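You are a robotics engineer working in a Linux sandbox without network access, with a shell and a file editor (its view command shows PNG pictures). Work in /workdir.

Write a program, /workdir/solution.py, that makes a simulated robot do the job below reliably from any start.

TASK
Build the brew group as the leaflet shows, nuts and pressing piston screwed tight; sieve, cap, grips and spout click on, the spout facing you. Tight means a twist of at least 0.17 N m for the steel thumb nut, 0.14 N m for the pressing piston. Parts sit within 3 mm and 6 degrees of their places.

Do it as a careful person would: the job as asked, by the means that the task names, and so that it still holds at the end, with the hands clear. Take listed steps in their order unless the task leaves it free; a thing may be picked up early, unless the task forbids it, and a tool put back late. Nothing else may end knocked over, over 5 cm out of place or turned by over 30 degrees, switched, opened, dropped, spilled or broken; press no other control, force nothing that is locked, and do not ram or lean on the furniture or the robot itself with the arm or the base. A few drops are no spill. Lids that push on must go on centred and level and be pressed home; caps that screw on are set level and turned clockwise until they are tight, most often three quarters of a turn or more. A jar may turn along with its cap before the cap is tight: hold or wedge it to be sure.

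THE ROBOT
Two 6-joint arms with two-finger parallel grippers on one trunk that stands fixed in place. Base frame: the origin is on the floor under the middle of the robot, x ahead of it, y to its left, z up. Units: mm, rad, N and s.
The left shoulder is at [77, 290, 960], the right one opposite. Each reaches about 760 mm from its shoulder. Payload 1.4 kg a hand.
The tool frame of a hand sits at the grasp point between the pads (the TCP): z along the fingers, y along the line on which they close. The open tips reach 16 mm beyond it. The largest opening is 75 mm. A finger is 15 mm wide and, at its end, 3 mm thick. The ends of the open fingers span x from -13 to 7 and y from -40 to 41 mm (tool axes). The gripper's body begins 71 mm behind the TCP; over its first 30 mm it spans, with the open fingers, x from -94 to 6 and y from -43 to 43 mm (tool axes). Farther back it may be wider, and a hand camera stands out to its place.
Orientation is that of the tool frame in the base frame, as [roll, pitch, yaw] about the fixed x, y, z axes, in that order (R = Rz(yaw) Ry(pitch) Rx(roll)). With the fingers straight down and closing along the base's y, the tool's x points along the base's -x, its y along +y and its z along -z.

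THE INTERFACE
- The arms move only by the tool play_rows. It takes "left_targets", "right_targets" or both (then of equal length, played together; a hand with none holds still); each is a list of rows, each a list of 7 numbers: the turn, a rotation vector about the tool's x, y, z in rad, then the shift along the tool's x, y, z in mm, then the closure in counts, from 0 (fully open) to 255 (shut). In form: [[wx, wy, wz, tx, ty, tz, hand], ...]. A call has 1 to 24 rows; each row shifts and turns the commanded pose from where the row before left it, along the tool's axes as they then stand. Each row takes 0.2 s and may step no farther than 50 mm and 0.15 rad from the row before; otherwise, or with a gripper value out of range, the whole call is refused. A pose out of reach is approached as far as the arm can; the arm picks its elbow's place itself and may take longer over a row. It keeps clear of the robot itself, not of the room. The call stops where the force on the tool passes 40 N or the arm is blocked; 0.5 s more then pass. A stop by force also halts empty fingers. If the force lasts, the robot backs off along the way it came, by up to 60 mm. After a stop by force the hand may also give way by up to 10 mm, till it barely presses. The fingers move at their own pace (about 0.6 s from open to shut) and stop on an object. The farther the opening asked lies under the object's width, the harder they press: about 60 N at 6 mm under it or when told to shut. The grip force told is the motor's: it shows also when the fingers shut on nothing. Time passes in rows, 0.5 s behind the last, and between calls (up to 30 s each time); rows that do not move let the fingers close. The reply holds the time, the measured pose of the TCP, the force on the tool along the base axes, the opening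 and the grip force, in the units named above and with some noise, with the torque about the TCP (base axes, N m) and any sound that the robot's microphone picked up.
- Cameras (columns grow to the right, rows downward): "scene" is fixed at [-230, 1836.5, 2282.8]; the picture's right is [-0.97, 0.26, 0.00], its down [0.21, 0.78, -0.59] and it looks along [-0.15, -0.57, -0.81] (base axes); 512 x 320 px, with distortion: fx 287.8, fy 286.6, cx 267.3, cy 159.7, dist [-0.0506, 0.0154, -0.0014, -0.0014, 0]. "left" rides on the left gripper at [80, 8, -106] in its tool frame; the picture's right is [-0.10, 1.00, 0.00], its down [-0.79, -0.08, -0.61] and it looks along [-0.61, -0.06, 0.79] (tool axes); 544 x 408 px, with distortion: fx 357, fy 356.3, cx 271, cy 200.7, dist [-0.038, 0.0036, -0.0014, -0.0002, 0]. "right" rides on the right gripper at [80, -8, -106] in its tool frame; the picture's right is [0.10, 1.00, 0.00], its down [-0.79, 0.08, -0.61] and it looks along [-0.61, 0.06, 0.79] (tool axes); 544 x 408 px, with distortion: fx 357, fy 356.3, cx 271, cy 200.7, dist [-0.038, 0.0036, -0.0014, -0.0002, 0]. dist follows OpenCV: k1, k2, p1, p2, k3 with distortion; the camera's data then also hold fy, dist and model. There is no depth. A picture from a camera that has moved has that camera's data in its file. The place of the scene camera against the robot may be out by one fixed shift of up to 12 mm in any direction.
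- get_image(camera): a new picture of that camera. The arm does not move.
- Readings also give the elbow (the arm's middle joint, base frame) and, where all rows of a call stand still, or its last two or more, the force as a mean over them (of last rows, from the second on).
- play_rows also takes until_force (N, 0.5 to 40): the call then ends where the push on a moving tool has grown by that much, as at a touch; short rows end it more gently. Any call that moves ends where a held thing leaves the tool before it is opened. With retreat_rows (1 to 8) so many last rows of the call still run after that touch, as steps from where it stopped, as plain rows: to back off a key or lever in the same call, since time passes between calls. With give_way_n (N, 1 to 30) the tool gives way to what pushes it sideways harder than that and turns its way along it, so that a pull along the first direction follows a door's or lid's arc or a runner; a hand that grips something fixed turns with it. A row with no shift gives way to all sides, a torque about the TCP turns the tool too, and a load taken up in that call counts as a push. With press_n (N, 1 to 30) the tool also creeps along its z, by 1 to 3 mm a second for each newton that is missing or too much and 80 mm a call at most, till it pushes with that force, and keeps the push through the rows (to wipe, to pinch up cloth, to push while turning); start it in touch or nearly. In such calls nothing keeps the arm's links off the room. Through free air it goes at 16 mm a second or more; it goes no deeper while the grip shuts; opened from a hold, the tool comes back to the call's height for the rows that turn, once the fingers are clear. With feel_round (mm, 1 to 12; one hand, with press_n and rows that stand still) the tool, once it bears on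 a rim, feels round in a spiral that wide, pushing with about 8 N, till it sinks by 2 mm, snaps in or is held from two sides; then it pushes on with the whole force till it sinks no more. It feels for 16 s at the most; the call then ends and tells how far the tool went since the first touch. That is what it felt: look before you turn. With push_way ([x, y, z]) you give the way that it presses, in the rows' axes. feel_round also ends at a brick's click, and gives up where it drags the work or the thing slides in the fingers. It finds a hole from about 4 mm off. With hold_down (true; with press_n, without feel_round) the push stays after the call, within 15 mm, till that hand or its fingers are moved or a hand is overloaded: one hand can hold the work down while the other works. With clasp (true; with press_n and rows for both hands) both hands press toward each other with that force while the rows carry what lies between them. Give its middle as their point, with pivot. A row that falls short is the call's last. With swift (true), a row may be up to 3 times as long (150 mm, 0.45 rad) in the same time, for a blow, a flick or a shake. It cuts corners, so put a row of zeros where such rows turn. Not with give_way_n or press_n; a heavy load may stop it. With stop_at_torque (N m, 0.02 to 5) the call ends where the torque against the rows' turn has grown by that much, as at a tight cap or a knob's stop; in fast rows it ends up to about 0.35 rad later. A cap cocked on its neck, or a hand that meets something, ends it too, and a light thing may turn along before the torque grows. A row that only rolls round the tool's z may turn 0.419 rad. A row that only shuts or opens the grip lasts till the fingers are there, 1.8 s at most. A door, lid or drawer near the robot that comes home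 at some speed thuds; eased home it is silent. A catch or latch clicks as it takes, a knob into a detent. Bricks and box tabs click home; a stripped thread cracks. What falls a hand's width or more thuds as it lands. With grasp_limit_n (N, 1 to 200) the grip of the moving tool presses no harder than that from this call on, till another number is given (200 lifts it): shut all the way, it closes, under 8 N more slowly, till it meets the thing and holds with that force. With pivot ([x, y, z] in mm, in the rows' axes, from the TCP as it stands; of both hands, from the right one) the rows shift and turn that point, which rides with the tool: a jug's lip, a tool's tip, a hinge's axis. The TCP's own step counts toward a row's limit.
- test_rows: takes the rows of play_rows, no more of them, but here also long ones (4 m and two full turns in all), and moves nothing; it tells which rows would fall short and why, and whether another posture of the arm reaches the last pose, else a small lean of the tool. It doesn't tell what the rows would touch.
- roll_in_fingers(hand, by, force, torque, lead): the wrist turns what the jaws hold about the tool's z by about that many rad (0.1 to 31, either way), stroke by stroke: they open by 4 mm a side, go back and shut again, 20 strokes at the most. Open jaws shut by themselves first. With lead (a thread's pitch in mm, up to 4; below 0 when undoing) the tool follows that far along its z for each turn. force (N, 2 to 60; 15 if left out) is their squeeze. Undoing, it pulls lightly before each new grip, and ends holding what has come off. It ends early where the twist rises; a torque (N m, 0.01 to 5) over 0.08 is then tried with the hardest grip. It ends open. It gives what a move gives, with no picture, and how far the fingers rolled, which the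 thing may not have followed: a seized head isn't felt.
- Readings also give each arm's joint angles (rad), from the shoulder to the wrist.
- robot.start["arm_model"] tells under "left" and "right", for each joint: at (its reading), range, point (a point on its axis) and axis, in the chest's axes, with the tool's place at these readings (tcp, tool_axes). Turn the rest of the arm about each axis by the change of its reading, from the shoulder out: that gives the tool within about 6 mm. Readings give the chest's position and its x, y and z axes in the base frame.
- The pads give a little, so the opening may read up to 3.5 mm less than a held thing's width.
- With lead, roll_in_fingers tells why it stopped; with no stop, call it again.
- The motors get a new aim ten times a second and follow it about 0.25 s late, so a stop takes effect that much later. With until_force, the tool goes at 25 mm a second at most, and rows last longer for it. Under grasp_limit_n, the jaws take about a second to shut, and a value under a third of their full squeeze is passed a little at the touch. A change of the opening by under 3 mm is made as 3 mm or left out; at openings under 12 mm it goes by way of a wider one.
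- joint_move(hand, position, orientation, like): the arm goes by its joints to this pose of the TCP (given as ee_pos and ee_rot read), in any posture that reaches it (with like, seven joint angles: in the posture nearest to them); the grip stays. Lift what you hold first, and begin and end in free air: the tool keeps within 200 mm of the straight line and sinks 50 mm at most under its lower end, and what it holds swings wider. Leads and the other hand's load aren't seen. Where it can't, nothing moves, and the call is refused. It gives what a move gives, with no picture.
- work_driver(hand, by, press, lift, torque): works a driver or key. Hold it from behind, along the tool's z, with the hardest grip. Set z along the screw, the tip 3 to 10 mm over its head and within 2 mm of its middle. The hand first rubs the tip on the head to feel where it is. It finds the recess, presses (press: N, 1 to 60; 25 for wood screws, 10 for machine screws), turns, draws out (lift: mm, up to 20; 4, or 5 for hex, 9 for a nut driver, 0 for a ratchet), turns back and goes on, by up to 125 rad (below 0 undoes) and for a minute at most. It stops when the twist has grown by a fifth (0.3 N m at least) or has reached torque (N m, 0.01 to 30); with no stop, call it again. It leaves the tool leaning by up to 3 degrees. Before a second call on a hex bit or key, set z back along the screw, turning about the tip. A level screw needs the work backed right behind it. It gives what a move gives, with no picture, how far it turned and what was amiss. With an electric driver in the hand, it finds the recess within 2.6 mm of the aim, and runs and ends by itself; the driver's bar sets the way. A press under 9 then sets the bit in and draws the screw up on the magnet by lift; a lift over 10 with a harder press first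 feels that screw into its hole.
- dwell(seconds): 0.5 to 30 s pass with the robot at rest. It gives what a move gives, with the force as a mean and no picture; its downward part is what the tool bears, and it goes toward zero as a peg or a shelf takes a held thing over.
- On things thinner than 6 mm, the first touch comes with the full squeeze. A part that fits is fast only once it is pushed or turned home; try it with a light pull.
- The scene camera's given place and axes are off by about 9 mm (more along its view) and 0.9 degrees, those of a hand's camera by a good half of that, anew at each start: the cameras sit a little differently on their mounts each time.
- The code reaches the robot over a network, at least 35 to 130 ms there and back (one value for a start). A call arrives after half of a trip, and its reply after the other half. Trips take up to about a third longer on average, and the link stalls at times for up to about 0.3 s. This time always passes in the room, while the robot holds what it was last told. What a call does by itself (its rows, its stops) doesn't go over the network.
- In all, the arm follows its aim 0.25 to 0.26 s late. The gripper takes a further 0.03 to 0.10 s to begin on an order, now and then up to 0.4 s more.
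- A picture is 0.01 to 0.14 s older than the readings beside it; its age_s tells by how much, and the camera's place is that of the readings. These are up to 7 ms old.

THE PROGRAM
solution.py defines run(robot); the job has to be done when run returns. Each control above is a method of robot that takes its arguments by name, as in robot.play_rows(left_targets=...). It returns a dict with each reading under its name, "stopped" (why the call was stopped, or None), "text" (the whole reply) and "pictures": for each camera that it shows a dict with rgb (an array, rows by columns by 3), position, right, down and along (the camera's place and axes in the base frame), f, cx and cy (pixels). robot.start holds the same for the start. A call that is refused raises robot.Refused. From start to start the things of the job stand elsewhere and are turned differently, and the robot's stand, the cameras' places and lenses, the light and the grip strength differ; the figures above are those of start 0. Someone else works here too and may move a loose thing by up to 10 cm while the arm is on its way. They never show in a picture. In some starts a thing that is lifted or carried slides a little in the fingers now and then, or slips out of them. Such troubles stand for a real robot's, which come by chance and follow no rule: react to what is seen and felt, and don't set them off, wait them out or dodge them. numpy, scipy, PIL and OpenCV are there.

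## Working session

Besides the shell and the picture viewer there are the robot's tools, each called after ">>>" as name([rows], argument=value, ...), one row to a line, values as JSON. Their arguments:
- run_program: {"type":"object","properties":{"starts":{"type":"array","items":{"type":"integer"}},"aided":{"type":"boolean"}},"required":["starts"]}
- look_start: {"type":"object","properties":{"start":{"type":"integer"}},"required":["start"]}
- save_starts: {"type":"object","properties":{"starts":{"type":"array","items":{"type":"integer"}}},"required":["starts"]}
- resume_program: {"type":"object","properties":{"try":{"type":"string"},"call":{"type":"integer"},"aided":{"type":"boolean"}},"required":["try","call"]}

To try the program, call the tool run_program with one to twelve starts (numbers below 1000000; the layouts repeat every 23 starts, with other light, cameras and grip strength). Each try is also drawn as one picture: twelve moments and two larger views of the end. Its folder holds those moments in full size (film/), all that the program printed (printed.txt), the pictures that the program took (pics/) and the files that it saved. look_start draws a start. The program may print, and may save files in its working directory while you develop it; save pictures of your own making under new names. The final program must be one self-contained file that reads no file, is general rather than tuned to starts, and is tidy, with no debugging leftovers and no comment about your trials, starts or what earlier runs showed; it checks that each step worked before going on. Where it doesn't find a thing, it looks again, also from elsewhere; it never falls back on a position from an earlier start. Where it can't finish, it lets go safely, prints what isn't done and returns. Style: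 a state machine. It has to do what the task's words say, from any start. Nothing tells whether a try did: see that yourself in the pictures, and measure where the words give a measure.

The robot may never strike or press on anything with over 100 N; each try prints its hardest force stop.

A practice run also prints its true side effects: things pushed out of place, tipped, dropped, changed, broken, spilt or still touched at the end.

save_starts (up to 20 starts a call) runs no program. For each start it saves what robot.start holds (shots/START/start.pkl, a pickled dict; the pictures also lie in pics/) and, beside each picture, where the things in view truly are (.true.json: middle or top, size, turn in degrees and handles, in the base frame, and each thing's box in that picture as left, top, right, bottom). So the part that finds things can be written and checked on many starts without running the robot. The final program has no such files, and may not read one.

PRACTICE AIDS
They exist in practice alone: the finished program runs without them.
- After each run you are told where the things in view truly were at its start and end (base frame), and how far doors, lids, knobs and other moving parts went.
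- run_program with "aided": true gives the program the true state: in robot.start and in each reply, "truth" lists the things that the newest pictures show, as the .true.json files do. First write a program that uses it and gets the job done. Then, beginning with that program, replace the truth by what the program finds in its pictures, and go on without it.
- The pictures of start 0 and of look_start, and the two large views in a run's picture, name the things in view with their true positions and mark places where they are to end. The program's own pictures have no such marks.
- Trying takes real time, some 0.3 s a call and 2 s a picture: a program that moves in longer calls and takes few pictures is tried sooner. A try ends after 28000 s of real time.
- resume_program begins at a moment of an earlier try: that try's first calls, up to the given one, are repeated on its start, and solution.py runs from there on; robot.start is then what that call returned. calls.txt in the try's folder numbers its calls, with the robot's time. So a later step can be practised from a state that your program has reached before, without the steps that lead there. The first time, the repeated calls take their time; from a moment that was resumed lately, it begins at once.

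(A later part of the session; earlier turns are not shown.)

```bash
cd /workdir; sed -n 1,330p src/m_worker.py
```

```text
# ---------------------------------------------------------------- skills: moving, looking, taking and fitting

SURVEY = {  # x, y, z, heading, pitch, lean
    "left": ((270, 540, 970, -40, 5, -5), (310, 480, 940, -20, 10, -15), (410, 550, 940, -50, 15, 5),
             (470, 370, 940, 90, 10, 0), (500, 410, 1000, -40, 15, 10), (440, 330, 940, -40, 15, -10),
             (310, 310, 940, -40, 15, -15), (500, 120, 940, -30, 15, -15), (400, 20, 940, -70, 15, 0)),
    "right": ((300, -440, 940, 50, 5, 10), (370, -420, 940, 30, 10, 15), (490, -370, 940, 90, -30, 0),
              (520, -280, 970, 30, 15, 0), (420, -240, 940, -40, 10, 0), (310, -260, 940, 30, 15, 15),
              (420, -280, 940, 50, 15, 10), (450, -120, 940, 90, 5, 0), (360, 50, 940, 40, 15, 15))}
CLOSE_UPS = ((0, -85, -75, 60), (0, -85, 75, 25), (0, 85, 75, 50), (0, 85, -75, 30), (1, -85, 95, 45))  # board, x, y, elevation
IN_FINGERS = sigmas((1.0, 0.2, 1.0), (1.0, 3.0, 1.0))
SLID = sigmas((5, 0, 5), (0, 20, 0))
PLAY = sigmas(0.15, 0.2)


class Worker:
    def __init__(self, robot):
        self.body = Body(robot)
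        self.arms = list(self.body.arms.values())
        self.bench, self.base, self.built = None, None, {}
        self.drag_force = 4.0

    # -- moving

    def space(self, arm, but=None):
        return Space(arm, self.bench, but, [self.body.other(arm)])

    def travel(self, arm, goal, width=None):
        """Takes an arm to a posture; the other arm makes room if it has to."""
        other = self.body.other(arm)
        if not self.parked(other):
            crowded = self.space(arm).clearance(goal) < min(Space(arm, self.bench).clearance(goal), 5)
            if not crowded and self.reach(arm, goal, width, patient=bool(other.held) or np.allclose(goal, parking(arm))):
                return
            self.reach(other, parking(other))
        if not self.reach(arm, goal, width):
            raise Trouble("no free way for the %s arm" % arm.hand)

    def reach(self, arm, goal, width=None, patient=True):
        """Takes an arm to a posture on a free way. Tells whether it got there."""
        before = arm.width
        change = width is not None and abs(width - before) > 3
        early = change and self.space(arm).clearance(arm.q, width) > 8
        arm.width = width if early else before
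        way, arm.width = self.space(arm).path(goal, patient), before
        if way is None or not self.body.follow(arm, way, 30 if len(way) > 1 else 40, width if early else None):
            return False
        if change and not early:
            self.body.grip(arm, width)
        return (abs(offset(arm.pose_at(goal), arm.tool)) < sigmas(16, 4)).all()

    def make_room(self, arm, tool):
        """Parks the other arm if it is too near a tool pose."""
        other, q = self.body.other(arm), arm.joints_for(tool)
        if min(between(arm.balls(q), other.balls(other.q)) - 20, between(arm.berth(q), other.berth(other.q))) < 7:
            self.park(other)

    def parked(self, arm):
        return abs(arm.q - parking(arm)).max() < 0.1

    def park(self, arm):
        if not self.parked(arm):
            self.travel(arm, parking(arm))

    # -- looking

    def survey(self):
        """Pictures of the whole bench from well above it; each time from somewhat other places."""
        shots = []
        for arm in self.arms:
            for k, (*place, heading, pitch, lean) in enumerate(SURVEY[arm.hand]):
                elsewhere = standing(*RANDOM.normal(0, [20, 20, 0, 0.15]) * bool(self.bench))
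                goal = arm.joints_for(hand_pose(place, heading * DEG, pitch * DEG, lean * DEG) @ elsewhere).clip(*JOINT_RANGE)
                if not self.bench:
                    self.body.follow(arm, [goal], width={0: 75, 1: 45, 2: 14}.get(k))
                elif self.space(arm).clearance(goal) > 12:
                    self.travel(arm, goal, 14)
                shots.append(self.body.look(arm))
            self.park(arm) if self.bench else self.body.follow(arm, [parking(arm)])
        return shots

    def adjust(self, shots, sightings):
        calibrate(self.arms, [sighting for sighting in sightings if sighting.count > 20])
        for shot in shots:
            shot.locate()

    def register(self, shots, boards, spread, reaches):
        """Fits the arms' errors and the places of the boards and the base to the edges in some pictures."""
        things, landmarks = self.bench.things if self.bench else [], boards + [self.base] * bool(self.base)
        sightings = [Sighting(shot, landmark, things, spread, reaches) for shot in shots for landmark in landmarks]
        self.adjust(shots, [sighting for sighting in sightings if sighting.support > 0.35])
        self.bench = Bench(boards, *colour_plan(shots, "table"), things)

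    def take_stock(self, steps):
        """Calibrates the cameras and the arms on the boards and the base, and finds the parts."""
        self.bench = self.base = None
        for arm in self.arms:
            self.body.rest(arm)
            self.body.follow(arm, [parking(arm)])
        shots = self.survey()
        for arm in self.arms:
            own = [shot for shot in shots if shot.arm is arm]
            fit_mount(arm, own[:2] + own[4::2])
            arm.tint = table_tint([shot.picture for shot in own])
        self.adjust(shots, [])
        boards = rough_boards(shots)
        for reach in (50, 25, 10):
            self.adjust(shots, [Sighting(shot, board, [], sigmas(8, 3), (reach, reach), ColourPicture(shot, ["wood"], ["table"]))
                                for shot in shots for board in boards])
        self.register(shots, boards, sigmas(8, 3), (5, 4, 3, 2))
        self.base = Thing("base", self.find_base(shots))
        self.bench.things = [self.base]
        self.register(shots, boards, sigmas(8, 3), (4, 3, 2, 1.5))
        self.register(shots, boards, sigmas(8, 3), (3, 2, 1.5, 1.5))
        self.find_parts(shots, steps)
        shots += self.close_ups()
        self.register(shots, boards, sigmas(5, 0.5), (8, 6, 4, 3, 2))
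        self.register(shots, boards, sigmas(8, 3), (3, 2, 1.5, 1.5))
        for thing in self.find_parts(shots, steps):
            self.bench.things.append(thing)
            if not self.inspect(thing):
                self.bench.things.remove(thing)

    def close_ups(self):
        """Pictures of the boards from as low as the arms work."""
        shots = []
        for k, arm in enumerate(self.arms):
            for across, x, y, elevation in CLOSE_UPS:
                board = self.bench.boards[k - across]
                with contextlib.suppress(Trouble):
                    spot = apply(board.T, [(x, SIDE[arm.hand] * y, 20)])
                    shots.append(self.view_of(board, 210, [arm], shots[-1:], elevation, spot))
            self.park(arm)
        return shots

    def search(self, steps):
        """Finds the boards and the loose parts anew."""
        shots = self.survey()
        for board in self.bench.boards:
            starts = board.T, fit_by_colour(board.kind, board.T, shots)
            board.T = max((fit_thing(board.kind, T, shots, self.bench.things, LYING_FLAT) for T in starts), key=first)[1]
        self.bench = Bench(self.bench.boards, *colour_plan(shots, "table"), self.bench.things)
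        self.find_parts(shots, steps)

    def find_base(self, shots, near=np.zeros(3), within=2000):
        score, T = Search(self.bench, shots, self.loose).find("base", near, within)
        if score < 0.3:
            raise Trouble("the base was not found")
        options = T, T @ turn(Z, np.pi)
        if self.base:
            return max(options, key=lambda option: option[:3, 0] @ self.base.T[:3, 0])
        return max(options, key=lambda option: label_contrast(option, shots))

    @property
    def loose(self):
        return [thing for thing in self.bench.things if thing is not self.base and thing not in self.built]

    def find_parts(self, shots, steps):
        """Finds the parts for some steps anew. Gives those that were known before and are not found again."""
        earlier, self.bench.things = self.loose, [self.base, *self.built]
        search, lost = Search(self.bench, shots, self.bench.things), []
        queue = [(kind, False) for kind in sorted((step.kind for step in steps), key=list(PAINT).index)]
        for kind, deferred in queue:
            known = next((thing for thing in earlier if thing.kind == kind and thing not in lost
                          and all(np.linalg.norm(thing.middle - other.middle) > 12 for other in self.loose)), None)
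            score, T = search.find(kind, hint=known and known.T)
            stayed = known and score > 0.28 and np.linalg.norm(Thing(kind, T).middle - known.middle) < 20
            if not (stayed or deferred) and 0.28 < score < 0.5:  # it may be another part, so those are found first
                queue.append((kind, True))
            elif stayed or score > (FOUND if known else 0.28):
                self.bench.things.append(Thing(kind, T))
                search.add(self.bench.things[-1])
            elif known:
                lost.append(known)
            trace_thing(kind, score, T)
        return lost

    def view_of(self, thing, distance, arms, shots=(), elevation=55, points=None):
        """A picture of a thing, or of some points at it, from another side than the given ones."""
        return self.body.look(self.aim_at(thing, distance, arms, [shot.camera for shot in shots], elevation, points))

    def aim_at(self, thing, distance, arms, cameras, elevation, points=None):
        """Takes the best placed of the arms to a good view, and gives that arm."""
        points = apply(thing.T, probes(thing.kind)) if points is None else points
        screens = [other.shown() for other in self.bench.things if other is not thing and np.linalg.norm(other.middle - thing.middle) < 220]
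        options = []
        for arm in arms:
            other = self.body.other(arm)
            hand = [Shown(solid, [Link(other.tool @ T)]) for solid, T in other.shapes()] if len(arms) == 1 else []
            space = self.space(arm) if hand else Space(arm, self.bench)
            cost, goal = space.viewpoint(points, distance, cameras, elevation, screens + hand)
            options.append((cost + 0.25 * self.parked(arm) + np.linalg.norm(SHOULDERS[arm.hand] - thing.middle) / 2000, arm, goal))
        _, arm, goal = min(options, key=first)
        if goal is None:
            raise Trouble("no view of the " + thing.kind)
        if len(arms) > 1 and np.linalg.norm(self.body.other(arm).tool[:3, 3] - thing.middle) < 250:
            self.park(self.body.other(arm))
        self.travel(arm, goal, WIDEST)
        return arm

    def inspect(self, thing):
        """Takes a close look at a loose part from two sides, or more if it is unclear or not where it was."""
        shots, others = [], [other for other in self.bench.things if other is not thing]
        for extra, enough in ((0, None), (0, FOUND), (120, FOUND), (0, 0.36), (120, 0.33), (0, 0.3)):
            shots = shots[-3:] + [self.view_of(thing, 160 + 1.2 * thing.solid.radius + extra, self.arms, shots[-2:])]
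            if enough:
                score, T = Search(self.bench, shots, others).find(thing.kind, thing.middle, 60 if len(shots) == 2 else 160, thing.T)
                trace_thing(thing.kind, score, T, shots)
                if score > 0.3:
                    moved = np.linalg.norm(apply(T, thing.solid.middle) - thing.middle)
                    thing.T = T
                    if score > enough and moved < (30 if score > FOUND else 5):
                        return True
        return False

    def move_build(self, T):
        for thing in [*self.built, self.base]:
            thing.T = T @ inv(self.base.T) @ thing.T

    def measure(self, shots, holder=None, free=None):
        """Fits the build, the hands and a held part to pictures that were all taken as things now stand.

        Gives the likeness of each thing, and for each arm the change from its own reckoning to the fit.
        """
        stand = Link(self.base.T, sigmas((0.7, 0.7, 0.02), (0.01, 0.01, 0.4)))
        tools = {arm: Link(arm.tool, sigmas(0.6, 0.1)) for arm in self.arms}
        items = {self.base: Shown(self.base.solid, [stand])}
        for thing in self.built:
            spread = sigmas(2, 4) if thing is free else PLAY
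            items[thing] = Shown(thing.solid, [stand, Link(inv(stand.T) @ thing.T, spread)])
        if holder:
            free = holder.held
            items[free] = Shown(free.solid, [tools[holder], Link(PAD, IN_FINGERS), Link(inv(PAD) @ holder.in_hand)])
        views = []
        for shot in shots:
            other = self.body.other(shot.arm)
            hand = [Shown(solid, [tools[other], Link(T)], 0) for solid, T in other.shapes()]
            views.append(shot.view([*items.values(), *hand], tools[shot.arm]))
        fit(views, (7, 5, 4, 3, 2, 1.5), 300)
        if free and fit_anew(free.kind, items[free], shots, views, SLID if holder else sigmas((2, 2, 6), 11 if free.kind == "piston ring" else 7)):
            fit(views, (3, 2, 1.5), 300)
        for thing, item in items.items():
            thing.T = chained(item.links)
        if holder:
            holder.in_hand = chained(items[free].links[1:])
        trace_views(views, items[free or self.base])
        return ({thing: mean_likeness(thing.kind, item, shots, views) for thing, item in items.items()},
                {arm: tools[arm].T @ inv(arm.tool) for arm in self.arms})

    # -- the base

    def look_at_base(self):
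        shots, riders = [], [Thing(thing.kind, inv(self.base.T) @ thing.T) for thing in self.built]
        for enough in (FOUND, 0.36, 0.3):
            shots.append(self.view_of(self.base, 290, [arm for arm in self.arms if not arm.held], shots))
            found = [refit_base(self.base.T, shots, self.loose, riders)]
            if found[0][0] < FOUND and len(shots) > 1:
                with contextlib.suppress(Trouble):
                    found.append(refit_base(self.find_base(shots, self.base.middle, 200), shots, self.loose, riders))
            score, T = max(found, key=first)
            trace_thing("base", score, T)
            if score > enough:
                return self.move_build(T)
        raise Trouble("the base was not found")

    def drag_base(self, goal):
        """Takes the base by a rod, bears half its weight and slides it some way toward its goal."""
        taken = (self.bench.ground(PLAN) > TABLE) | (self.bench.room == 0) & (PLAN[..., 0] > self.bench.near_edge + 20)
        for thing in self.loose:
            taken[cells_of(thing.cloud)] = True
        room, options = depth_in(~taken) - depth_in(taken), []
        for side in (1, -1):
            way = pulls(self.base.T, goal, side, room)
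            for part in (way, way[:1]):
                if found := rod_grasp(self.arms, self.bench, self.base, side, part):
                    options.append((base_error(part[-1][1], goal, room) + found[0], side, part, *found[1:]))
                    break
        if not options:
            raise Trouble("no hold on the base")
        _, side, way, arm, tool = min(options, key=first)
        self.park(self.body.other(arm))
        self.travel(arm, arm.joints_for(tool @ shift(z=-LIFT)), 36)
        self.body.line(arm, tool)
        self.body.grip(arm, 0)
        for pull, _ in way if 4 < arm.width < 10 else ():
            self.move_build(dragged(self.base.T, side, self.haul(arm, pull)))
        self.body.rest(arm)
        self.body.line(arm, arm.tool @ shift(z=-LIFT), width=36)

    def haul(self, arm, pull):
        """Pulls ever harder until the hand has come most of a way. Gives the way it came."""
        start, force, moved = arm.tool, 0.7 * self.drag_force, np.zeros(3)
        for attempt in range(4):
            shares = np.r_[0, 0, np.linspace(0, 1, int(np.linalg.norm(pull - moved) / 5) + 2), np.ones(4)]
            efforts = np.r_[0.33, 0.67, np.ones(len(shares) - 4), 0.5, 0]
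            path = [arm.joints_for(pose(moved + share * (pull - moved)) @ start) for share in shares]
            forces = np.outer(efforts, force * unit(pull - moved) + 10 * Z)
            self.body.play(arm, [aim + arm.pushing(q, push) for aim, q, push in zip(arm.lead(path), path, forces)])
            moved = (arm.tool - start)[:3, 3] * [1, 1, 0]
            left = (pull - moved) @ unit(pull)
            force = self.drag_force = np.clip(force + 0.12 * left + (left > 0.6 * np.linalg.norm(pull)), 1, 16)
            trace('  haul', arm.hand, pull, moved, force)
            if left < 2 + 0.15 * np.linalg.norm(pull):
                break
        return moved

    # -- taking and putting down

    def last_look(self, arm, thing):
        """A part's likeness from just over it, and how far off the arm reckons it. The things round it tell the height."""
        shot, tool = self.body.look(arm), Link(arm.tool, sigmas(1.0, 0.05))
        near = [other for other in self.bench.things + self.bench.boards
                if other is not thing and np.linalg.norm(other.middle - thing.middle) < 150 + other.solid.radius]
        spreads = np.outer([3] + [1] * len(near), sigmas((0.5, 0.5, 0.05), (0.02, 0.02, 0.3)))
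        items = [Shown(one.solid, [Link(pose(one.middle), spread), Link(pose(-one.middle) @ one.T)])
                 for one, spread in zip([thing, *near], spreads)]
        view = shot.view(items, tool)
        fit([view], (10, 9, 7, 5, 4, 3, 2, 1.5), 160)
        trace_views([view], items[0])
        seen = arm.tool @ inv(tool.T) @ chained(items[0].links)
        return likeness(thing.kind, shot, view, items[0])[0], apply(seen, thing.solid.middle) - thing.middle

    def take(self, thing, move):
        """Picks a part up. Tells whether it was there."""
        arm, body, misses = move.arm, self.body, min(len(thing.misses), 3)
        thing.misses.append(move)
        self.park(body.other(arm))
        self.travel(arm, arm.joints_for(shift(z=LIFT) @ move.pick), move.opening)
        score, miss = self.last_look(arm, thing)
        trace('  take', thing.kind, arm.hand, score, miss)
```

```bash
cd /workdir; sed -n 330,606p src/m_worker.py
```

```text
        trace('  take', thing.kind, arm.hand, score, miss)
        if score < 0.25 - 0.04 * misses or np.linalg.norm(miss) > 8 + misses:
            return False
        tool = pose(miss) @ move.pick
        body.line(arm, shift(z=16) @ tool)
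        if np.linalg.norm((arm.tool - tool)[:2, 3]) > (move.opening - move.grasp.width) / 5:
            body.correct(arm, shift(z=14) @ tool)
        if not self.close_on(thing, move, tool):
            return False
        body.line(arm, shift(z=LIFT) @ arm.tool)
        thing.T, thing.misses = arm.tool @ arm.in_hand, []
        return True

    def close_on(self, thing, move, tool):
        """Comes down on a part from just above and shuts the fingers. Tells whether they hold it as planned."""
        arm, body = move.arm, self.body
        sunk = self.space(arm).sunk(shift(z=-0.5) @ tool, move.opening)
        body.line(arm, shift(z=sunk + 0.5) @ tool, 5)
        for attempt in range(3):
            error = body.settle(arm, shift(z=sunk + 1.3 * attempt) @ tool, PAD[:3, 3], within=1.4, tries=3)
            if thing.kind == "piston ring" and lean_of(thing.kind, thing.T) < 7 * DEG:
                body.push(arm, PAD[:3, 3], Z, 3)  # the fingers feel for the ring's peg, or else for the floor
                if not self.bench.in_rack(thing):
                    body.settle(arm, shift(z=(arm.tool - tool)[2, 3] + 2.8) @ tool, PAD[:3, 3], Z, 1.4, (-0.6, 0.5), 3)
            slip = offset(arm.tool, tool)
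            body.grip(arm, 0, SQUEEZE.get(thing.kind, 200))
            excess = arm.width - move.grasp.width
            trace('  shut', arm.width, move.grasp.width, error, slip * [1, 1, 1, 57, 57, 57])
            if -5.5 < excess < 1.8:
                arm.held, arm.in_hand = thing, nudge(np.eye(4), slip * [1, 0, 1, 0, 1, 0]) @ inv(move.grasp.T)
                return True
            if excess < 0 or attempt == 2:
                break
            body.grip(arm, move.opening)
        self.let_go(arm, move.opening)
        return False

    def let_go(self, arm, width, up=LIFT):
        self.body.rest(arm)
        if arm.held:
            arm.held.T, arm.held = arm.tool @ arm.in_hand, None
        self.body.line(arm, shift(z=up) @ arm.tool, 10, width)

    def put_down(self, move):
        if move is None:
            raise Trouble("there is no place to lay a part down")
        arm, thing = move.arm, move.arm.held
        self.park(self.body.other(arm))
        tool = move.goal @ move.grasp.T
        cloud = np.r_[apply(tool @ arm.in_hand, thing.solid.extremes), apply(tool, HAND_CORNERS) - 4 * Z]
        tool = shift(z=(self.bench.ground(cloud) - cloud[:, 2]).max()) @ tool
        self.travel(arm, arm.joints_for(shift(z=LIFT) @ tool))
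        self.body.line(arm, shift(z=-3.5) @ tool, 7)
        self.let_go(arm, min(move.grasp.width + 16, WIDEST))

    def shove(self, thing):
        """Pushes a part that cannot be picked up toward more room, with the fingers shut."""
        (start, end), arm = handiest(self.arms, self.bench, thing, *shoves(Space(self.arms[0], self.bench, thing), thing))
        self.travel(arm, arm.joints_for(shift(z=24) @ start), 0)
        self.body.line(arm, start, 7)
        self.body.settle(arm, start, TIP * Z, within=2.5, tries=2)
        self.body.line(arm, end, 5)
        trace('  shove', arm.hand, start[:3, 3], end[:3, 3], arm.tool[:3, 3])
        self.let_go(arm, 0, 30)

    # -- fitting

    def off_seat(self, thing, seat):
        """The twist from a seat to a built part, leaving out the turns that make no difference."""
        twists = offset(seat, thing.T @ symmetries(thing.kind, 360))
        return twists[np.linalg.norm(twists[:, 3:], axis=1).argmin()]

    def seat_of(self, step):
        """Where a step's part belongs, given how the part that takes it stands."""
        seat = self.base.T @ step.seat
        for host, earlier in self.built.items():
            if host.kind == HOSTS.get(step.kind):
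                due, mouth_ = self.base.T @ earlier.seat, apply(seat, step.depth * Z)
                seat = pose((apply(nudge(due, self.off_seat(host, due)) @ inv(due), mouth_) - mouth_) * [0.8, 0.8, 1]) @ seat
        return seat

    def present(self, arm, step, spin, earlier):
        """Holds the part over its seat and looks at both with both cameras. Gives the seat as the arm reckons it."""
        thing, other, cloud = arm.held, self.body.other(arm), arm.held.solid.cloud
        foot = cloud[cloud[:, 2] < 12]
        foot, seat, aimed = foot[::len(foot) // 30 + 1], None, False
        for attempt in range(4):
            tool = self.seat_of(step) @ shift(z=step.depth + 7) @ spin @ inv(arm.in_hand)
            rolled = seat is not None and np.linalg.norm(offset(arm.tool, tool)[3:]) > 50 * DEG
            if rolled or arm.leeway(arm.joints_for(tool), STRAIGHT_ELBOW) < 0.02:
                raise Trouble("the %s sits too far askew in the fingers" % thing.kind)
            if np.linalg.norm((tool - arm.tool)[:3, 3]) > 20:
                self.travel(arm, arm.joints_for(pose(10 * Z + self.seat_of(step)[:3, 2] * [16, 16, 4]) @ tool))
            self.make_room(arm, tool)
            self.body.line(arm, tool, 6)
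            thing.T = arm.tool @ arm.in_hand
            own = self.body.look(arm)
            if aimed and not self.parked(other):
                side = self.body.look(other)
            else:
                side = self.view_of(thing, 185 + thing.solid.radius / 2, [other], [own, *earlier], 25, apply(thing.T, np.r_[foot, foot - 7 * Z]))
            earlier[:], seat, aimed = [side], None, True
            if self.parked(arm):  # it had to make way
                continue
            before, stand = arm.in_hand, self.base.T
            scores, changes = self.measure([own, side], arm)
            trace('  scores', np.array(list(scores.values())), 'hand', offset(before, arm.in_hand) * [1, 1, 1, 57, 57, 57],
                  'shift', [apply(changes[a], thing.middle) - thing.middle for a in self.arms], true_in(self.base, thing))
            if scores.pop(thing) < 0.25 - 0.04 * attempt or max(scores.values()) < 0.2:
                aimed, arm.in_hand = False, before
                self.move_build(stand)
                continue
            seat = inv(changes[arm]) @ self.seat_of(step) @ spin
            if np.linalg.norm(offset(seat, arm.tool @ arm.in_hand)[3:6 if thing.kind in NOT_ROUND else 5]) < step.askew * max(attempt, 1):
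                break
        if seat is None:
            raise Trouble("the %s is not seen over its seat" % thing.kind)
        return seat

    def short_of(self, arm, seat):
        """How far the held part still is from its seat; without end if it is beside it."""
        twist = offset(seat, arm.tool @ arm.in_hand)
        return twist[2] if np.linalg.norm(twist[:2]) < 4 else np.inf

    def enter(self, arm, entry, depth):
        """Pecks with the held part round the mouth of its seat until it goes in so deep. Tells whether it did."""
        body, axis, point = self.body, entry[:3, 2], arm.in_hand[:3, 3]
        span = min(arm.held.solid.radius, 40) if arm.held.kind in NOT_ROUND else 12

        def height():
            return offset(entry, arm.tool @ arm.in_hand)[2]

        stir = 1.5
        for attempt in range(5):
            if self.short_of(arm, entry) < -depth:
                break
            spot = entry @ pose(RANDOM.normal(0, 0.25 * attempt ** 0.5, 3) * [1, 1, 0])
            error = body.settle(arm, spot @ inv(arm.in_hand), point, axis, 0.5, (1.5, 12), 7, span)
            trace('  over', error, offset(entry, spot)[:2], offset(entry, arm.tool @ arm.in_hand) * [1, 1, 1, 57, 57, 57])
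            body.advance(arm, spot @ inv(arm.in_hand), point, axis, 5.5 if axis[2] > 0.5 else 3)
            trace('  peck', offset(entry, arm.tool @ arm.in_hand) * [1, 1, 1, 57, 57, 57])
            if depth > 0 and height() > -depth:
                landed = apply(arm.tool, point)
                body.push(arm, point, axis, 4 if axis[2] > 0.5 else 5.5, stir)
                trace('  stir', offset(entry, arm.tool @ arm.in_hand) * [1, 1, 1, 57, 57, 57], stir)
                stir *= np.interp(np.linalg.norm(apply(arm.tool, point) - landed), (0.5, 4), (1.25, 0.75))
        return self.short_of(arm, entry) < -depth

    def insert(self, arm, step, seat):
        """Works the held part into its seat. Tells whether it went in."""
        body, axis, point = self.body, seat[:3, 2], arm.in_hand[:3, 3]
        self.make_room(arm, seat @ shift(z=step.proud - 10) @ inv(arm.in_hand))
        if step.kind == "piston ring":  # it goes on as far as the finger in it lets it, and drops from there
            return self.enter(arm, seat @ shift(z=step.depth), min(apply(inv(arm.in_hand), TIP * Z)[2], 3.3) - 2)
        if not self.enter(arm, seat @ shift(z=step.depth), 1.2 if step.press else 2.7):
            if not step.press or self.short_of(arm, seat) > step.depth + 1.5:
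                return False
        if self.short_of(arm, seat) > step.proud + 5 and not step.press:
            body.line(arm, seat @ shift(z=step.proud - 3) @ inv(arm.in_hand), 6)
            trace('  slid', offset(seat, arm.tool @ arm.in_hand) * [1, 1, 1, 57, 57, 57])
        for force, stir in ((0.5 * step.press, 1.5), (step.press, 0), (1.4 * step.press, 2)) if step.press else ((4, 1), (9, 2.5), (20, 3)):
            if body.snapped if step.press else self.short_of(arm, seat) < step.proud + (1.5 if force < 10 else 3):
                return True
            body.push(arm, point, axis, force, stir)
            trace('  push', force, stir, offset(seat, arm.tool @ arm.in_hand) * [1, 1, 1, 57, 57, 57])
        return self.short_of(arm, seat) < (step.depth - 2.5 if step.press else step.proud + 6) or bool(step.press and body.snapped)

    def unhand(self, arm, thing, width):
        """Lets go of a built part, with the fingers as wide as there is room for."""
        space, widths = self.space(arm, thing), width + 2 * np.array([9, 6, LET_GO])
        arm.held = None
        self.let_go(arm, next((w for w in widths if tightness(space, arm.tool, 22 * Z, w) > 3), widths[-1]), 22)

    def tamp(self, ring):
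        """Pushes the high side of a piston ring that hangs askew down to the top of the piston, with the fingers shut."""
        body, outward = self.body, -unit(ring.T[2, 2] * ring.T[:3, 2] * [1, 1, 0])
        spot = apply(self.seat_of(self.built[ring]), 19 * Z) + 15 * outward
        choices = np.array([[hand_pose(spot, heading * DEG, pitch * DEG) @ shift(z=-TIP)]
                            for heading in range(-180, 180, 15) for pitch in (-10, 0, 10, 20)])
        (tool,), arm = handiest(self.arms, self.bench, ring, choices, 0.5 * abs(choices[:, 0, :3, 1] @ outward))
        self.travel(arm, arm.joints_for(shift(z=24) @ tool), 0)
        body.line(arm, shift(z=4) @ tool, 7)
        error = body.settle(arm, shift(z=-3) @ tool, TIP * Z, Z, 1.0, (3.5, 14), 4)
        body.advance(arm, shift(z=-3) @ tool, TIP * Z, Z, 10)
        trace('  tamp', arm.hand, error, outward, tool[:3, 0], tool[:3, 2], apply(arm.tool, TIP * Z) - spot)
        self.let_go(arm, 0, 30)

    def swivel(self, spout, angle):
        """Turns the spout, and the plunger with it, by an angle."""
        body, spot = self.body, apply(spout.T, 8 * Z)
        choices = np.array([[hand_pose(spot, yaw_of(spout.T) + heading * DEG + turned, pitch * DEG) @ shift(z=-TIP) for turned in (0, angle)]
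                            for heading in (65, 90, 115, -90) for pitch in (-10, 0, 10, 20, 30)])
        (start, end), arm = handiest(self.arms, self.bench, spout, choices, width=34)
        self.travel(arm, arm.joints_for(shift(z=24) @ start), 34)
        body.line(arm, start, 7)
        body.settle(arm, start, PAD[:3, 3], within=1.0, tries=4)
        body.grip(arm, 0, 12)
        body.line(arm, end @ inv(start) @ arm.tool, 5)
        body.settle(arm, end, PAD[:3, 3], within=0.8, short=(-3, 3), tries=3, span=30)
        trace('  swivel', arm.hand, arm.width, offset(end, arm.tool) * [1, 1, 1, 57, 57, 57])
        self.let_go(arm, 34, 24)

    def withdraw(self, arm, step, seat):
        self.body.line(arm, seat @ shift(z=step.depth + 12) @ inv(arm.in_hand), 8)

    def misfit(self, thing, shots):
        """A built part's likeness in pictures, and the twist by which it is off its seat."""
        scores, _ = self.measure(shots, free=thing)
        twist = self.off_seat(thing, self.seat_of(self.built[thing]))
        trace('  misfit', thing.kind, scores[thing], twist * [1, 1, 1, 57, 57, 57], true_in(self.base, thing))
        return scores[thing], twist

    def fresh_views(self, thing):
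        """A picture of a built part with each hand, from other places than where they are."""
        for arm in self.arms:
            with contextlib.suppress(Trouble):
                self.aim_at(thing, 190 + thing.solid.radius, [arm], [hand.tool @ hand.mount for hand in self.arms], 35)
        return self.glances()

    def glances(self):
        """A picture with each hand that is at the build."""
        return [self.body.look(arm) for arm in [arm for arm in self.arms if not self.parked(arm)] or self.arms]

    # -- screwing

    def run_on(self, arm):
        """Turns a part that has just been set on its thread as far as the hand can, so that the thread takes."""
        thing, sweep = arm.held, [arm.tool]
        thing.T, arm.held = arm.tool @ arm.in_hand, None
        space, onward = self.space(arm, thing), pose(thing.middle) @ turn(Z, -15 * DEG) @ pose(-thing.middle)
        while len(sweep) < 10:
            q = arm.joints_for(onward @ sweep[-1])
            if arm.leeway(q) < 0.03 or space.clearance(q) < 0:
                break
            sweep.append(onward @ sweep[-1])
        self.body.play(arm, turning(arm, sweep, 5), swift=True)
        trace('  run on', len(sweep), 'lag', (arm.aim - arm.at_ease) * 1000, 'off', offset(sweep[-1], arm.tool) * [1, 1, 1, 57, 57, 57])

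    def screw(self, thing, step):
        """Turns a part down its thread with a light grip that slips in the end, then tightens it. Tells whether it is tight."""
        seat, width, body = self.seat_of(step), HOLDS[thing.kind][0][2], self.body
        arm, sweep = widest_sweep(self.arms, self.bench, thing, seat)
        if arm is None:
            raise Trouble("no hand can turn the " + thing.kind)
        self.park(body.other(arm))
        self.travel(arm, arm.joints_for(shift(z=24) @ sweep[0]), width + SCREW_PLAY)
        body.line(arm, sweep[0], 7)
        body.settle(arm, sweep[0], PAD[:3, 3], within=1.5, short=(-1.5, 2.5), tries=2)
        tight = False
        for stroke in range(8):
            body.play(arm, [width + SCREW_PLAY, *swinging_back(arm, sweep), 0] if stroke else [0], swift=True, grasp_limit_n=15)
            if abs(arm.width - width) > 4:
                break
            free = body.play(arm, turning(arm, sweep, 4), swift=True, stop_at_torque=0.2)
            trace('  stroke', free, 'off', offset(sweep[-1], arm.tool) * [1, 1, 1, 57, 57, 57], arm.width, body.reading[arm.hand + "_ft_torque"])
            stiff = not free or abs(body.reading[arm.hand + "_ft_torque"][2]) > 0.1
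            if DEV.peek: self.misfit(thing, [body.look(arm)]); trace(true_of(thing.kind, thing.middle))
            body.rest(arm)
            if (stiff or stroke == 7) and (tight := self.tighten(arm, sweep, width, step.torque)):
                break
        self.let_go(arm, width + SCREW_PLAY, 20)
        return tight

    def tighten(self, arm, sweep, width, torque):
        """Takes a part hard and twists it with more than a torque, then with about twice that. Tells whether it held out."""
        self.body.play(arm, [width + SCREW_PLAY, *swinging_back(arm, sweep, 2), 0], swift=True, grasp_limit_n=200)
        return abs(arm.width - width) < 4 and all(any(self.resists(arm, torque + more) for _ in range(2)) for more in (0.2, 0.35))

    def resists(self, arm, torque):
        """Twists what the fingers hold clockwise; some of the torque is lost in the arm. Tells whether it hardly gave way."""
        before, lag = arm.q[5], arm.resistance(arm.q)[1][5]
        twisting = jacobian(arm.hand, arm.q)[5] * -1000 * torque / STIFFNESS - lag * np.eye(6)[5]
        self.body.play(arm, [arm.at_ease + share * twisting for share in (0.5, 1, 1, 1)])
        trace('  tighten', (arm.q[5] - before) * 1000, (arm.aim - arm.at_ease) * 1000, self.body.reading[arm.hand + "_ft_torque"], arm.width)
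        return before - arm.q[5] < 0.012
```

```bash
cd /workdir; cat src/c2_parts.py src/c3_steps.py src/z_dev.py tools/devrun.py; cat solution.py; cat tools/stub.py
```

```text
# ---------------------------------------------------------------- the things' shapes
# Each stands on its origin as it does in the brew group; the label and the spout face -y.

TABLE = 740.0
BOARD_TOP = TABLE + 8
BOARD_HALF = np.array([145.0, 135.0])
ROD_X, ROD_TOP, FRAME_X, TAB_X = 40.0, 139.2, 56.2, 67.1
PIN_HOLE = np.array([6.0, -13.1, 26.3])


def base_solid():
    pieces = [box((-92, 92), (-62, 62), (0, 10.2)), box((-65.9, 65.9), (-32.15, 32.15), (10.2, 13.1)),
              box((-13.1, 13.1), (-13.1, 13.1), (13.1, 39.3))]
    for s in (1, -1):
        pieces += [rod(7.45, 13.1, 39.9, shift(s * ROD_X)),
                   Turned([(0, 39.9), (3.95, 39.9), (3.95, ROD_TOP - 2), (2.5, ROD_TOP), (0, ROD_TOP)], shift(s * ROD_X))]
        for t in (1, -1):
            walls = ((50, 62.6, 26.75, 29.4), (50, 52.7, 17.1, 26.75), (59.9, 62.6, 17.1, 26.75))
            pieces += [box((s * x0, s * x1), (t * y0, t * y1), (13.1, 36)) for x0, x1, y0, y1 in walls]
    label = drawn([(-85.5, -59, 10.2), (-6.9, -59, 10.2), (-6.9, -45.7, 10.2), (-85.5, -45.7, 10.2)], Z, 2)
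    solid = Solid(pieces, [label, mouth(39.3 * Z, Z, 6.2), mouth(PIN_HOLE, -Y, 2.6), mouth(PIN_HOLE * [1, -1, 1], Y, 2.6)], 2)
    return solid.without_foot()


def cylinder_solid():
    pieces = [Turned([(19.8, 0), (23.55, 0), (23.55, 38.6), (26, 38.6), (26, 43.1), (25.2, 43.9), (22.8, 43.9), (19.8, 40.8)])]
    for s in (1, -1):
        pieces += [tube(4.65, 7.95, 0, 19.6, shift(s * ROD_X)), box((s * 22, s * 34), (-2, 2), (0, 19.6))]
    return Solid(pieces)


def plate_solid():
    pieces = [box((-76, 76), (-28, 28), (1.1, 6.4)), box((-73, 73), (-25, 25), (0, 1.1)), tube(19.9, 22.6, -0.01, 8.4)]
    for s in (1, -1):
        pieces += [box((-58, 58), (s * 25.4, s * 28), (6.4, 10.3)), box((s * TAB_X - 3, s * TAB_X + 3), (-8, 8), (6.4, 13.9))]
    solid = Solid(pieces, [mouth([s * ROD_X, 0, 6.4], Z, 4.7) for s in (1, -1)], 1.6).without_foot()
    solid.cloud = solid.cloud[np.hypot(solid.cloud[:, 0], solid.cloud[:, 1]) > 19.5]
    return solid


def grip_solid():
    head = Hull([(s * x, t * y, z) for s in (1, -1) for t in (1, -1)
                 for x, y, z in ((6.9, 14.9, 8.6), (6.9, 14.9, 13.4), (5.7, 13.7, 14.6))])
    slot = drawn([(-3.2, -8.5, 0), (3.2, -8.5, 0), (3.2, 8.5, 0), (-3.2, 8.5, 0)], -Z, 1.0)
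    return Solid([box((-7, 7), (-15, 15), (0, 8)), head], [slot])


PLANK = Solid([box(*np.c_[-BOARD_HALF, BOARD_HALF], (0, 8))], spacing=4.0, grain=40.0)
HOLDERS = {
    "parts board": Solid(
        [tube(6.5, 12.5, 8, 29.7, shift(-105, -95)), box((-81, -73), (-43, -27), (8, 12.6))]
        + [box((-122, -110), (y - 1.5, y + 1.5), (8, 11)) for y in (-43.3, -26.7)]
        + [box((-109.2, -100.8), (y - 20.3, y + 20.3), (8, 15.2)) for y in (30, 100)]
        + [rod(13.4, 8, 18.3, shift(-105, y)) for y in (30, 100)]
        + [rod(4, 8, 28, shift(-15, y)) for y in (25, 85)]
        + [box((72, 108), (y - 3, y + 3), (8, 30)) for y in (-76.5, -63.5, 13.5, 26.5)]),
    "fittings board": Solid([tube(6.5, 12.5, 8, 16.7, shift(-60, 100)), rod(3.5, 8, 15.4, shift(-65, -25))]
                            + [box((75, 128), (y - 4, y + 4), (8, 15.7)) for y in (-20, 90)]),
}
RACKED = {"piston ring": [shift(-105, 30, 15)], "sieve": [shift(-105, 100, 15)],
          "spring": [shift(-15, y, 8) for y in (25, 85)], "side frame": [standing(90, y, 8, np.pi / 2) for y in (-70, 20)]}
SOLIDS = {
    "base": base_solid(),
    **{kind: Solid(PLANK.pieces + holders.pieces, spacing=3.5, grain=40.0) for kind, holders in HOLDERS.items()},
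    "ejector piston": Solid([Turned([
        (0, 0), (4.9, 0), (5.85, 1), (5.85, 7.7), (2.65, 7.7), (2.65, 17.9), (5.85, 17.9), (5.85, 29.3), (18.8, 29.3),
        (18.8, 33.9), (14.75, 33.9), (14.75, 43.5), (13.3, 45), (0, 45)])]),
    "locking pin": Solid([Turned([
        (0, 0), (1.3, 0), (2.3, 1.2), (2.3, 30.2), (4.4, 30.2), (4.4, 41), (6.95, 41), (6.95, 59.2), (6, 60.2),
        (0, 60.2)])]),
    "piston ring": Solid([Turned([
        (16.2, 0), (18.5, 0), (19.5, 1), (19.5, 5), (18.5, 6), (16.2, 6), (15.3, 5), (15.3, 1)])]),
    "sieve": Solid([Turned([(0, 4.5), (15.2, 4.5), (15.2, 0), (18.9, 0), (18.9, 6), (18, 6.9), (0, 6.9)])]),
    "cylinder": cylinder_solid(),
    "spring": Solid([tube(4.9, 6.7, 0, 58)]),
    "side frame": Solid([box((-2.9, 2.9), (-25.9, 25.9), (0, 105.8))], spacing=1.6),
    "head plate": plate_solid(),
    "thumb nut": Solid([Turned([(4.25, 0), (8, 0), (8, 4.5), (12.3, 4.5), (12.3, 14.1), (11.5, 14.9), (4.25, 14.9)])]),
    "pressing piston": Solid([Turned([
        (0, 0), (18.1, 0), (19.1, 1), (19.1, 26), (23, 26), (23, 29.3), (13.6, 29.3), (13.6, 39.5), (13.9, 39.8),
        (13.9, 59.6), (6.35, 59.6), (6.35, 40), (0, 40)])]),
    "plunger": Solid([Turned([(0, 0), (4.7, 0), (5.9, 1.2), (5.9, 28.7), (4.6, 30), (0, 30)])]),
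    "cap": Solid([Turned([
        (0, 10), (6.2, 10), (6.2, 1.5), (7.5, 0), (11.95, 0), (11.95, 13.8), (10.5, 14.9), (3.9, 14.9), (3.9, 22.8),
        (2.9, 23.8), (0, 23.8)])]),
    "spout": Solid([Turned([(0, 9), (4.3, 9), (4.3, 0), (7.9, 0), (7.9, 17.5), (6.4, 19), (0, 19)]),
                    Turned([(0, 5), (4, 5), (4, 31.1), (3.2, 31.9), (0, 31.9)], shift(z=14.1) @ turn(X, np.pi / 2))]),
    "grip": grip_solid(),
}
PAINT = {"base": ("light", "dark"), "head plate": ("dark",), "cylinder": ("brown",), "side frame": ("light", "dark"),
         "pressing piston": ("light",), "ejector piston": ("light",), "sieve": ("light",), "spring": ("light",),
         "locking pin": ("green",), "piston ring": ("orange",), "thumb nut": ("light",), "cap": ("blue",),
         "grip": ("red",), "spout": ("dark",), "plunger": ("brass",), "parts board": ("wood",), "fittings board": ("wood",)}
WEIGHT = {"side frame": 0.9, "head plate": 0.7, "cylinder": 0.4, "pressing piston": 0.6, "thumb nut": 0.3}
TWOFOLD = ("cylinder", "side frame", "head plate", "grip")
NOT_ROUND = TWOFOLD + ("base", "spout")
EITHER_WAY_UP = ("piston ring", "spring", "plunger", "side frame")


def symmetries(kind, steps=24):
    """The turns about its own axis after which a part looks the same."""
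    count = 2 if kind in TWOFOLD else 1 if kind in NOT_ROUND else steps
    return np.array([turn(Z, 2 * np.pi * k / count) for k in range(count)])


@functools.cache
def centre_of_mass(kind):
    solid = SOLIDS[kind]
    inner = np.random.default_rng(0).uniform(solid.middle - solid.half, solid.middle + solid.half, (6000, 3))
    return np.mean([apply(S, inner[solid.holds(inner)].mean(0)) for S in symmetries(kind)], 0)


def falls_back(kind, rest, tipped):
    """Whether a part that is tipped out of a rest sinks all the way back into it."""
    ups = unit(np.linspace(rest[2, :3], tipped[2, :3], 8))
    return (np.diff(((centre_of_mass(kind) - SOLIDS[kind].extremes) @ ups.T).max(0)) > 0).all()


@functools.cache
def rests(kind):
    """The ways a thing can lie on a level floor with its middle over the origin; upright comes first."""
    solid, centre, ups = SOLIDS[kind], centre_of_mass(kind), [Z]
    planes = ConvexHull(solid.extremes - centre).equations
    feet = -planes[:, :3] * planes[:, 3:]
    planes = planes[(feet @ planes[:, :3].T + planes[:, 3]).max(1) < 0.002]
    for up in -planes[np.argsort(-planes[:, 3]), :3] if kind != "base" else ():
        same = symmetries(kind, 72)[:, :3, :3] @ up
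        if kind in EITHER_WAY_UP:
            same = np.r_[same, same * [1, -1, -1]]
        if (same @ np.transpose(ups)).max() < np.cos(20 * DEG):
            ups.append(up)
    poses = [pose(R=swing(up, Z)) @ pose(-solid.middle) for up in ups]
    return [shift(z=-apply(T, solid.extremes)[:, 2].min()) @ T for T in poses]


class Thing:
    def __init__(self, kind, T):
        self.kind, self.solid, self.T = kind, SOLIDS[kind], T
        self.misses = []  # the moves that have failed to pick it up where it lies

    @property
    def middle(self):
        return apply(self.T, self.solid.middle)

    @property
    def cloud(self):
        return apply(self.T, self.solid.cloud)

    def shown(self, weight=1.0):
        return Shown(self.solid, [Link(self.T)], weight)


# ---------------------------------------------------------------- the leaflet's steps

class Step:
    """A part, its seat on the base, how deep it goes in, and how it is made fast.

    The fuss tells how much a tilted hand hinders the fitting. Some parts are still proud of their seats when let go.
    """

    def __init__(self, kind, seat, depth, fuss=1.0, press=0, proud=0.0, torque=0.0):
        self.kind, self.seat, self.depth, self.fuss = kind, seat, depth, fuss
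        self.press, self.proud, self.torque = press, proud, torque
        self.askew = (1.2 if kind in ("cylinder", "side frame", "head plate") else 2.5) * DEG


STEPS = [
    Step("ejector piston", shift(z=15), 24.3),
    Step("locking pin", pose(PIN_HOLE + 30.2 * Y) @ turn(X, np.pi / 2), 29.5),
    Step("piston ring", shift(z=48.9), 11.1, fuss=3, proud=8.5),
    Step("sieve", shift(z=55.5), 4.5, press=22),
    Step("cylinder", shift(z=41), 98),
    *[Step("spring", shift(s * ROD_X, 0, 61), 78) for s in (1, -1)],
    *[Step("side frame", shift(s * FRAME_X, 0, 14.9), 22.2, fuss=2) for s in (1, -1)],
    Step("head plate", shift(z=120.8), 18.2),
    *[Step("thumb nut", shift(s * ROD_X, 0, 127.2), 11.8, fuss=3, proud=7.5, torque=0.17) for s in (-1, 1)],
    Step("pressing piston", shift(z=105.2), 24, fuss=3, proud=5, torque=0.14),
    Step("plunger", shift(z=145.2), 19.6, fuss=0.5),
    Step("cap", shift(z=165.2), 10, fuss=2, press=22),
    Step("spout", shift(z=180.1), 8.9, fuss=2, press=22),
    *[Step("grip", shift(s * TAB_X, 0, 127.2), 7.5, fuss=3, press=22) for s in (-1, 1)],
]
HOSTS = {"piston ring": "ejector piston", "sieve": "ejector piston", "pressing piston": "head plate",
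         "plunger": "pressing piston", "cap": "plunger", "spout": "cap", "grip": "head plate"}
LIFT = 45.0  # how far the hand comes straight down on a part, and lifts it
LET_GO = 3.5  # how far each finger opens to let go at a seat


# development hooks (stripped by the build)
import pickle, sys, time, os, json, traceback
VERBOSE = 1
np.set_printoptions(legacy='1.25')
class DEV: limit = 1500; calls = 0; truth = []; pics = 0; stop = None; time = 0; seen = collections.Counter(); most = 450; searches = 3; began = {}; skip = False; peek = False; cant = False
def trace(*a, level=1):
    if level <= VERBOSE: print('%4d' % DEV.calls, *[np.round(x, 2 if np.abs(x).max() < 1 else 1).tolist() if isinstance(x, (np.ndarray, float, np.floating)) or isinstance(x, list) and x and isinstance(x[0], np.ndarray) else x for x in a], flush=True)
def trace_call(arm, r):
    extra = [l for l in r['text'].split('\n') if l and not l.startswith(('left_', 'right_', 'time', 'chest', 'left joints', 'right joints'))]
    if extra or r['stopped']: trace('   !', arm.hand, r['time'], r['stopped'], str(extra)[:330])
def trace_motion(arm, r, aims):
    with open('motion.pkl', 'ab') as f: pickle.dump((DEV.calls, arm.hand, arm.q, arm.aim, np.array(aims), read_joints(arm.hand, r), bool(arm.held), [x.name for x in traceback.extract_stack()[-7:-2]], r[arm.hand + '_contact_force'], r[arm.hand + '_ft_torque'], r[arm.hand + '_gripper_width']), f)
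def true_of(kind, middle):
    c = [t for t in DEV.truth if KIND.get(t['name'], t['name']) == kind]
    if not c: return 'no truth'
    t = min(c, key=lambda t: np.linalg.norm(middle - t['centre'])); return f"off {(middle - t['centre']).round(1).tolist()} true yaw {t['yaw']} tilt {t['tilt']}"
def true_in(base, thing):
    if not DEV.truth: return ''
    b = [t for t in DEV.truth if t['name'] == 'brew group base'][0]; c = [t for t in DEV.truth if KIND.get(t['name'], t['name']) == thing.kind]
    if not c: return 'no truth'
    t = min(c, key=lambda t: np.linalg.norm(thing.middle - t['centre']))
    return f"mine {apply(inv(base.T), thing.middle).round(1).tolist()} true {apply(inv(standing(*b['centre'][:2], 740, b['yaw'] * DEG)), t['centre']).round(1).tolist()} tilt {t['tilt']} z {t['foot_top_z']}"
def trace_thing(kind, score, T, shots=()):
    if T is None: return trace('  found', kind, 'NONE')
    th = Thing(kind, T); trace('  found', kind, score, th.middle.round(), 'yaw', round(yaw_of(T) / DEG), 'lean', round(lean_of(kind, T) / DEG), true_of(kind, th.middle))
    if shots: it = th.shown(); trace_views([s.view([it]) for s in shots], it)
def trace_views(views, item):
    try: sheet([overlay(v, crop=item, pad=45, size=420, text=str(DEV.calls)) for v in views], len(views), 'v%04d.jpg' % DEV.calls)
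    except Exception as e: trace('no overlay', e)
def trace_move(m, direct):
    DEV.cant = m is None
    trace('  plan', 'NONE' if m is None else f"{'seat' if direct else 'bench'} {m.cost:.1f} {m.arm.hand} pick{angle_between(m.pick[:3,2],-Z)/DEG:.0f} put{angle_between((m.goal@m.grasp.T)[:3,2],-Z)/DEG:.0f} w{m.grasp.width:.0f}+{m.opening-m.grasp.width:.0f} {m.goal[:3,3].round()}")
class Halt(BaseException): pass
def trace_state(job):
    if job.state == 'choose' and hasattr(job, 'after_survey'): job.steps = job.after_survey; del job.after_survey
    b = job.worker.body; robot, reading = b.robot, b.reading; b.robot = None; b.reading = {k: v for k, v in reading.items() if k != 'pictures'}
    blob = pickle.dumps(job); b.robot = robot
    import zlib; open('ck%04d.pkl' % DEV.calls, 'wb').write(zlib.compress(blob, 1))
    DEV.seen[job.state, len(job.steps)] += 1
    began = DEV.began.setdefault(len(job.steps), DEV.calls) if job.state == 'fetch' else DEV.began.get(len(job.steps), DEV.calls)
    stuck = DEV.calls - began > DEV.most or DEV.seen['search', len(job.steps)] > DEV.searches or DEV.seen['recover', len(job.steps)] > 7 or job.state == 'finish'
    if DEV.skip and job.steps and stuck and job.state in ('fetch', 'search', 'finish', 'choose') and not any(a.held for a in job.worker.arms):
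        trace('SKIP')
        if job.steps[0].kind == 'head plate': raise Halt()
        job.state = job.done()
        while job.steps and HOSTS.get(job.steps[0].kind, 'base') not in ['base'] + [t.kind for t in job.worker.built]: job.done()
        if not job.steps: raise Halt()
    elif job.steps and (DEV.calls - began > DEV.most + 120 or DEV.seen['search', len(job.steps)] > DEV.searches): raise Halt()
    if DEV.stop and DEV.stop(job): raise Halt()
class Counted:
    def __init__(self, robot): self._r = robot
    def __getattr__(self, name):
        f = getattr(self._r, name)
        if not callable(f) or name == 'Refused': return f
        def call(**kw):
            if time.time() - DEV.t0 > DEV.limit or os.path.exists('halt'): raise Halt()
            r = f(**kw); DEV.calls += 1; DEV.time = r.get('time', DEV.time)
            if name == 'get_image':
                DEV.pics += 1; new = r.get('truth') or []
                for t in new:
                    old = [o for o in DEV.truth if o['name'] == t['name'] and not any(o is n for n in new)]
                    twin = t['name'] in ('long spring', 'side frame', 'steel thumb nut', 'release grip')
                    DEV.truth = [o for o in DEV.truth if not (any(o is x for x in old) and (not twin or np.linalg.norm(np.subtract(o['centre'], t['centre'])) < 25))] + [t]
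            return r
        return call
def dev_run(robot, stop=None, hook=None, steps=None):
    sys.stdout = open('out.txt', 'w', buffering=1); DEV.t0 = time.time(); DEV.stop = stop
    import types, zlib; m = sys.modules.setdefault(Job.__module__, types.ModuleType('x'))
    for k, v in list(globals().items()):
        if isinstance(v, type) and not hasattr(m, k): setattr(m, k, v)
    Thing.__getstate__ = lambda s: {k: v for k, v in s.__dict__.items() if k != 'solid'}
    Thing.__setstate__ = lambda s, d: s.__dict__.update({'misses': [], **d}, solid=SOLIDS[d['kind']])
    if robot.start.get('time', 1) > 0:
        run, call = open('/workdir/resume.txt').read().split(); DEV.calls = int(call)
        job = pickle.loads(zlib.decompress(open('/workdir/runs/%s/ck%04d.pkl' % (run, DEV.calls), 'rb').read())); job.worker.body.robot = Counted(robot)
        for a in job.worker.arms: a.__dict__.setdefault('bias', np.zeros(6))
        job.worker.built = {t: min((s for s in STEPS if s.kind == o.kind), key=lambda s: np.abs(s.seat - o.seat).sum()) for t, o in job.worker.built.items()}
        if steps: job.steps = steps(int(os.getcwd().split('start')[-1]))
        job.steps = [min((s for s in STEPS if s.kind == o.kind), key=lambda s: np.abs(s.seat - o.seat).sum()) for o in job.steps]
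    else:
        job = Job(Counted(robot))
        if steps: job.after_survey = steps(int(os.getcwd().split('start')[-1]))
    try: (hook or Job.run)(job)
    except Halt: pass
    except Exception: traceback.print_exc(file=sys.stdout)
import os
os.environ['OMP_NUM_THREADS']='1'; os.environ['OPENBLAS_NUM_THREADS']='1'
exec(open('/workdir/tools/dev.py').read())
cv2.setNumThreads(1)
exec(open('/workdir/tools/devrun.py').read())
# practice only: lets each part go once on its way, to exercise the recovery
def run(robot):
    DEV.limit = 4500; DEV.skip = True; DEV.most = 260; DEV.searches = 1
    rng = np.random.default_rng(int(os.getcwd().split('start')[-1]))
    def hook(job):
        body = job.worker.body; inner = body.robot
        class Dropper:
            def __getattr__(self, name): return getattr(inner, name)
            def play_rows(self, **kw):
                key = next(k for k in kw if k.endswith('targets')); arm = body.arms[key.split('_')[0]]; th = arm.held; rows = kw[key]
                if th is not None and th is job.thing:
                    n = th.__dict__.setdefault('fuse', int(rng.integers(2, 6) if rng.random() < 0.2 else rng.integers(8, 30)))
                    th.fuse -= len(rows)
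                    if n > 0 >= th.fuse:
                        still = [[0.0] * 7] * 3; wide = closure_for(arm.width + 7)
                        kw[key] = rows[:min(n, 20)] + [r[:6] + [wide] for r in (rows[min(n, 20):][:2] + still)[:3]] + [[0.0] * 6 + [255]]
                        trace('  LETGO', th.kind, job.state)
                        return {**inner.play_rows(**kw), 'stopped': 'practice drop'}
                return inner.play_rows(**kw)
        body.robot = Dropper()
        Job.screw = lambda self: 'done'
        job.run()
    dev_run(robot, hook=hook)
exec(open('/workdir/tools/devrun.py').read())
def run(robot):
    DEV.limit=11000
    dev_run(robot)
```

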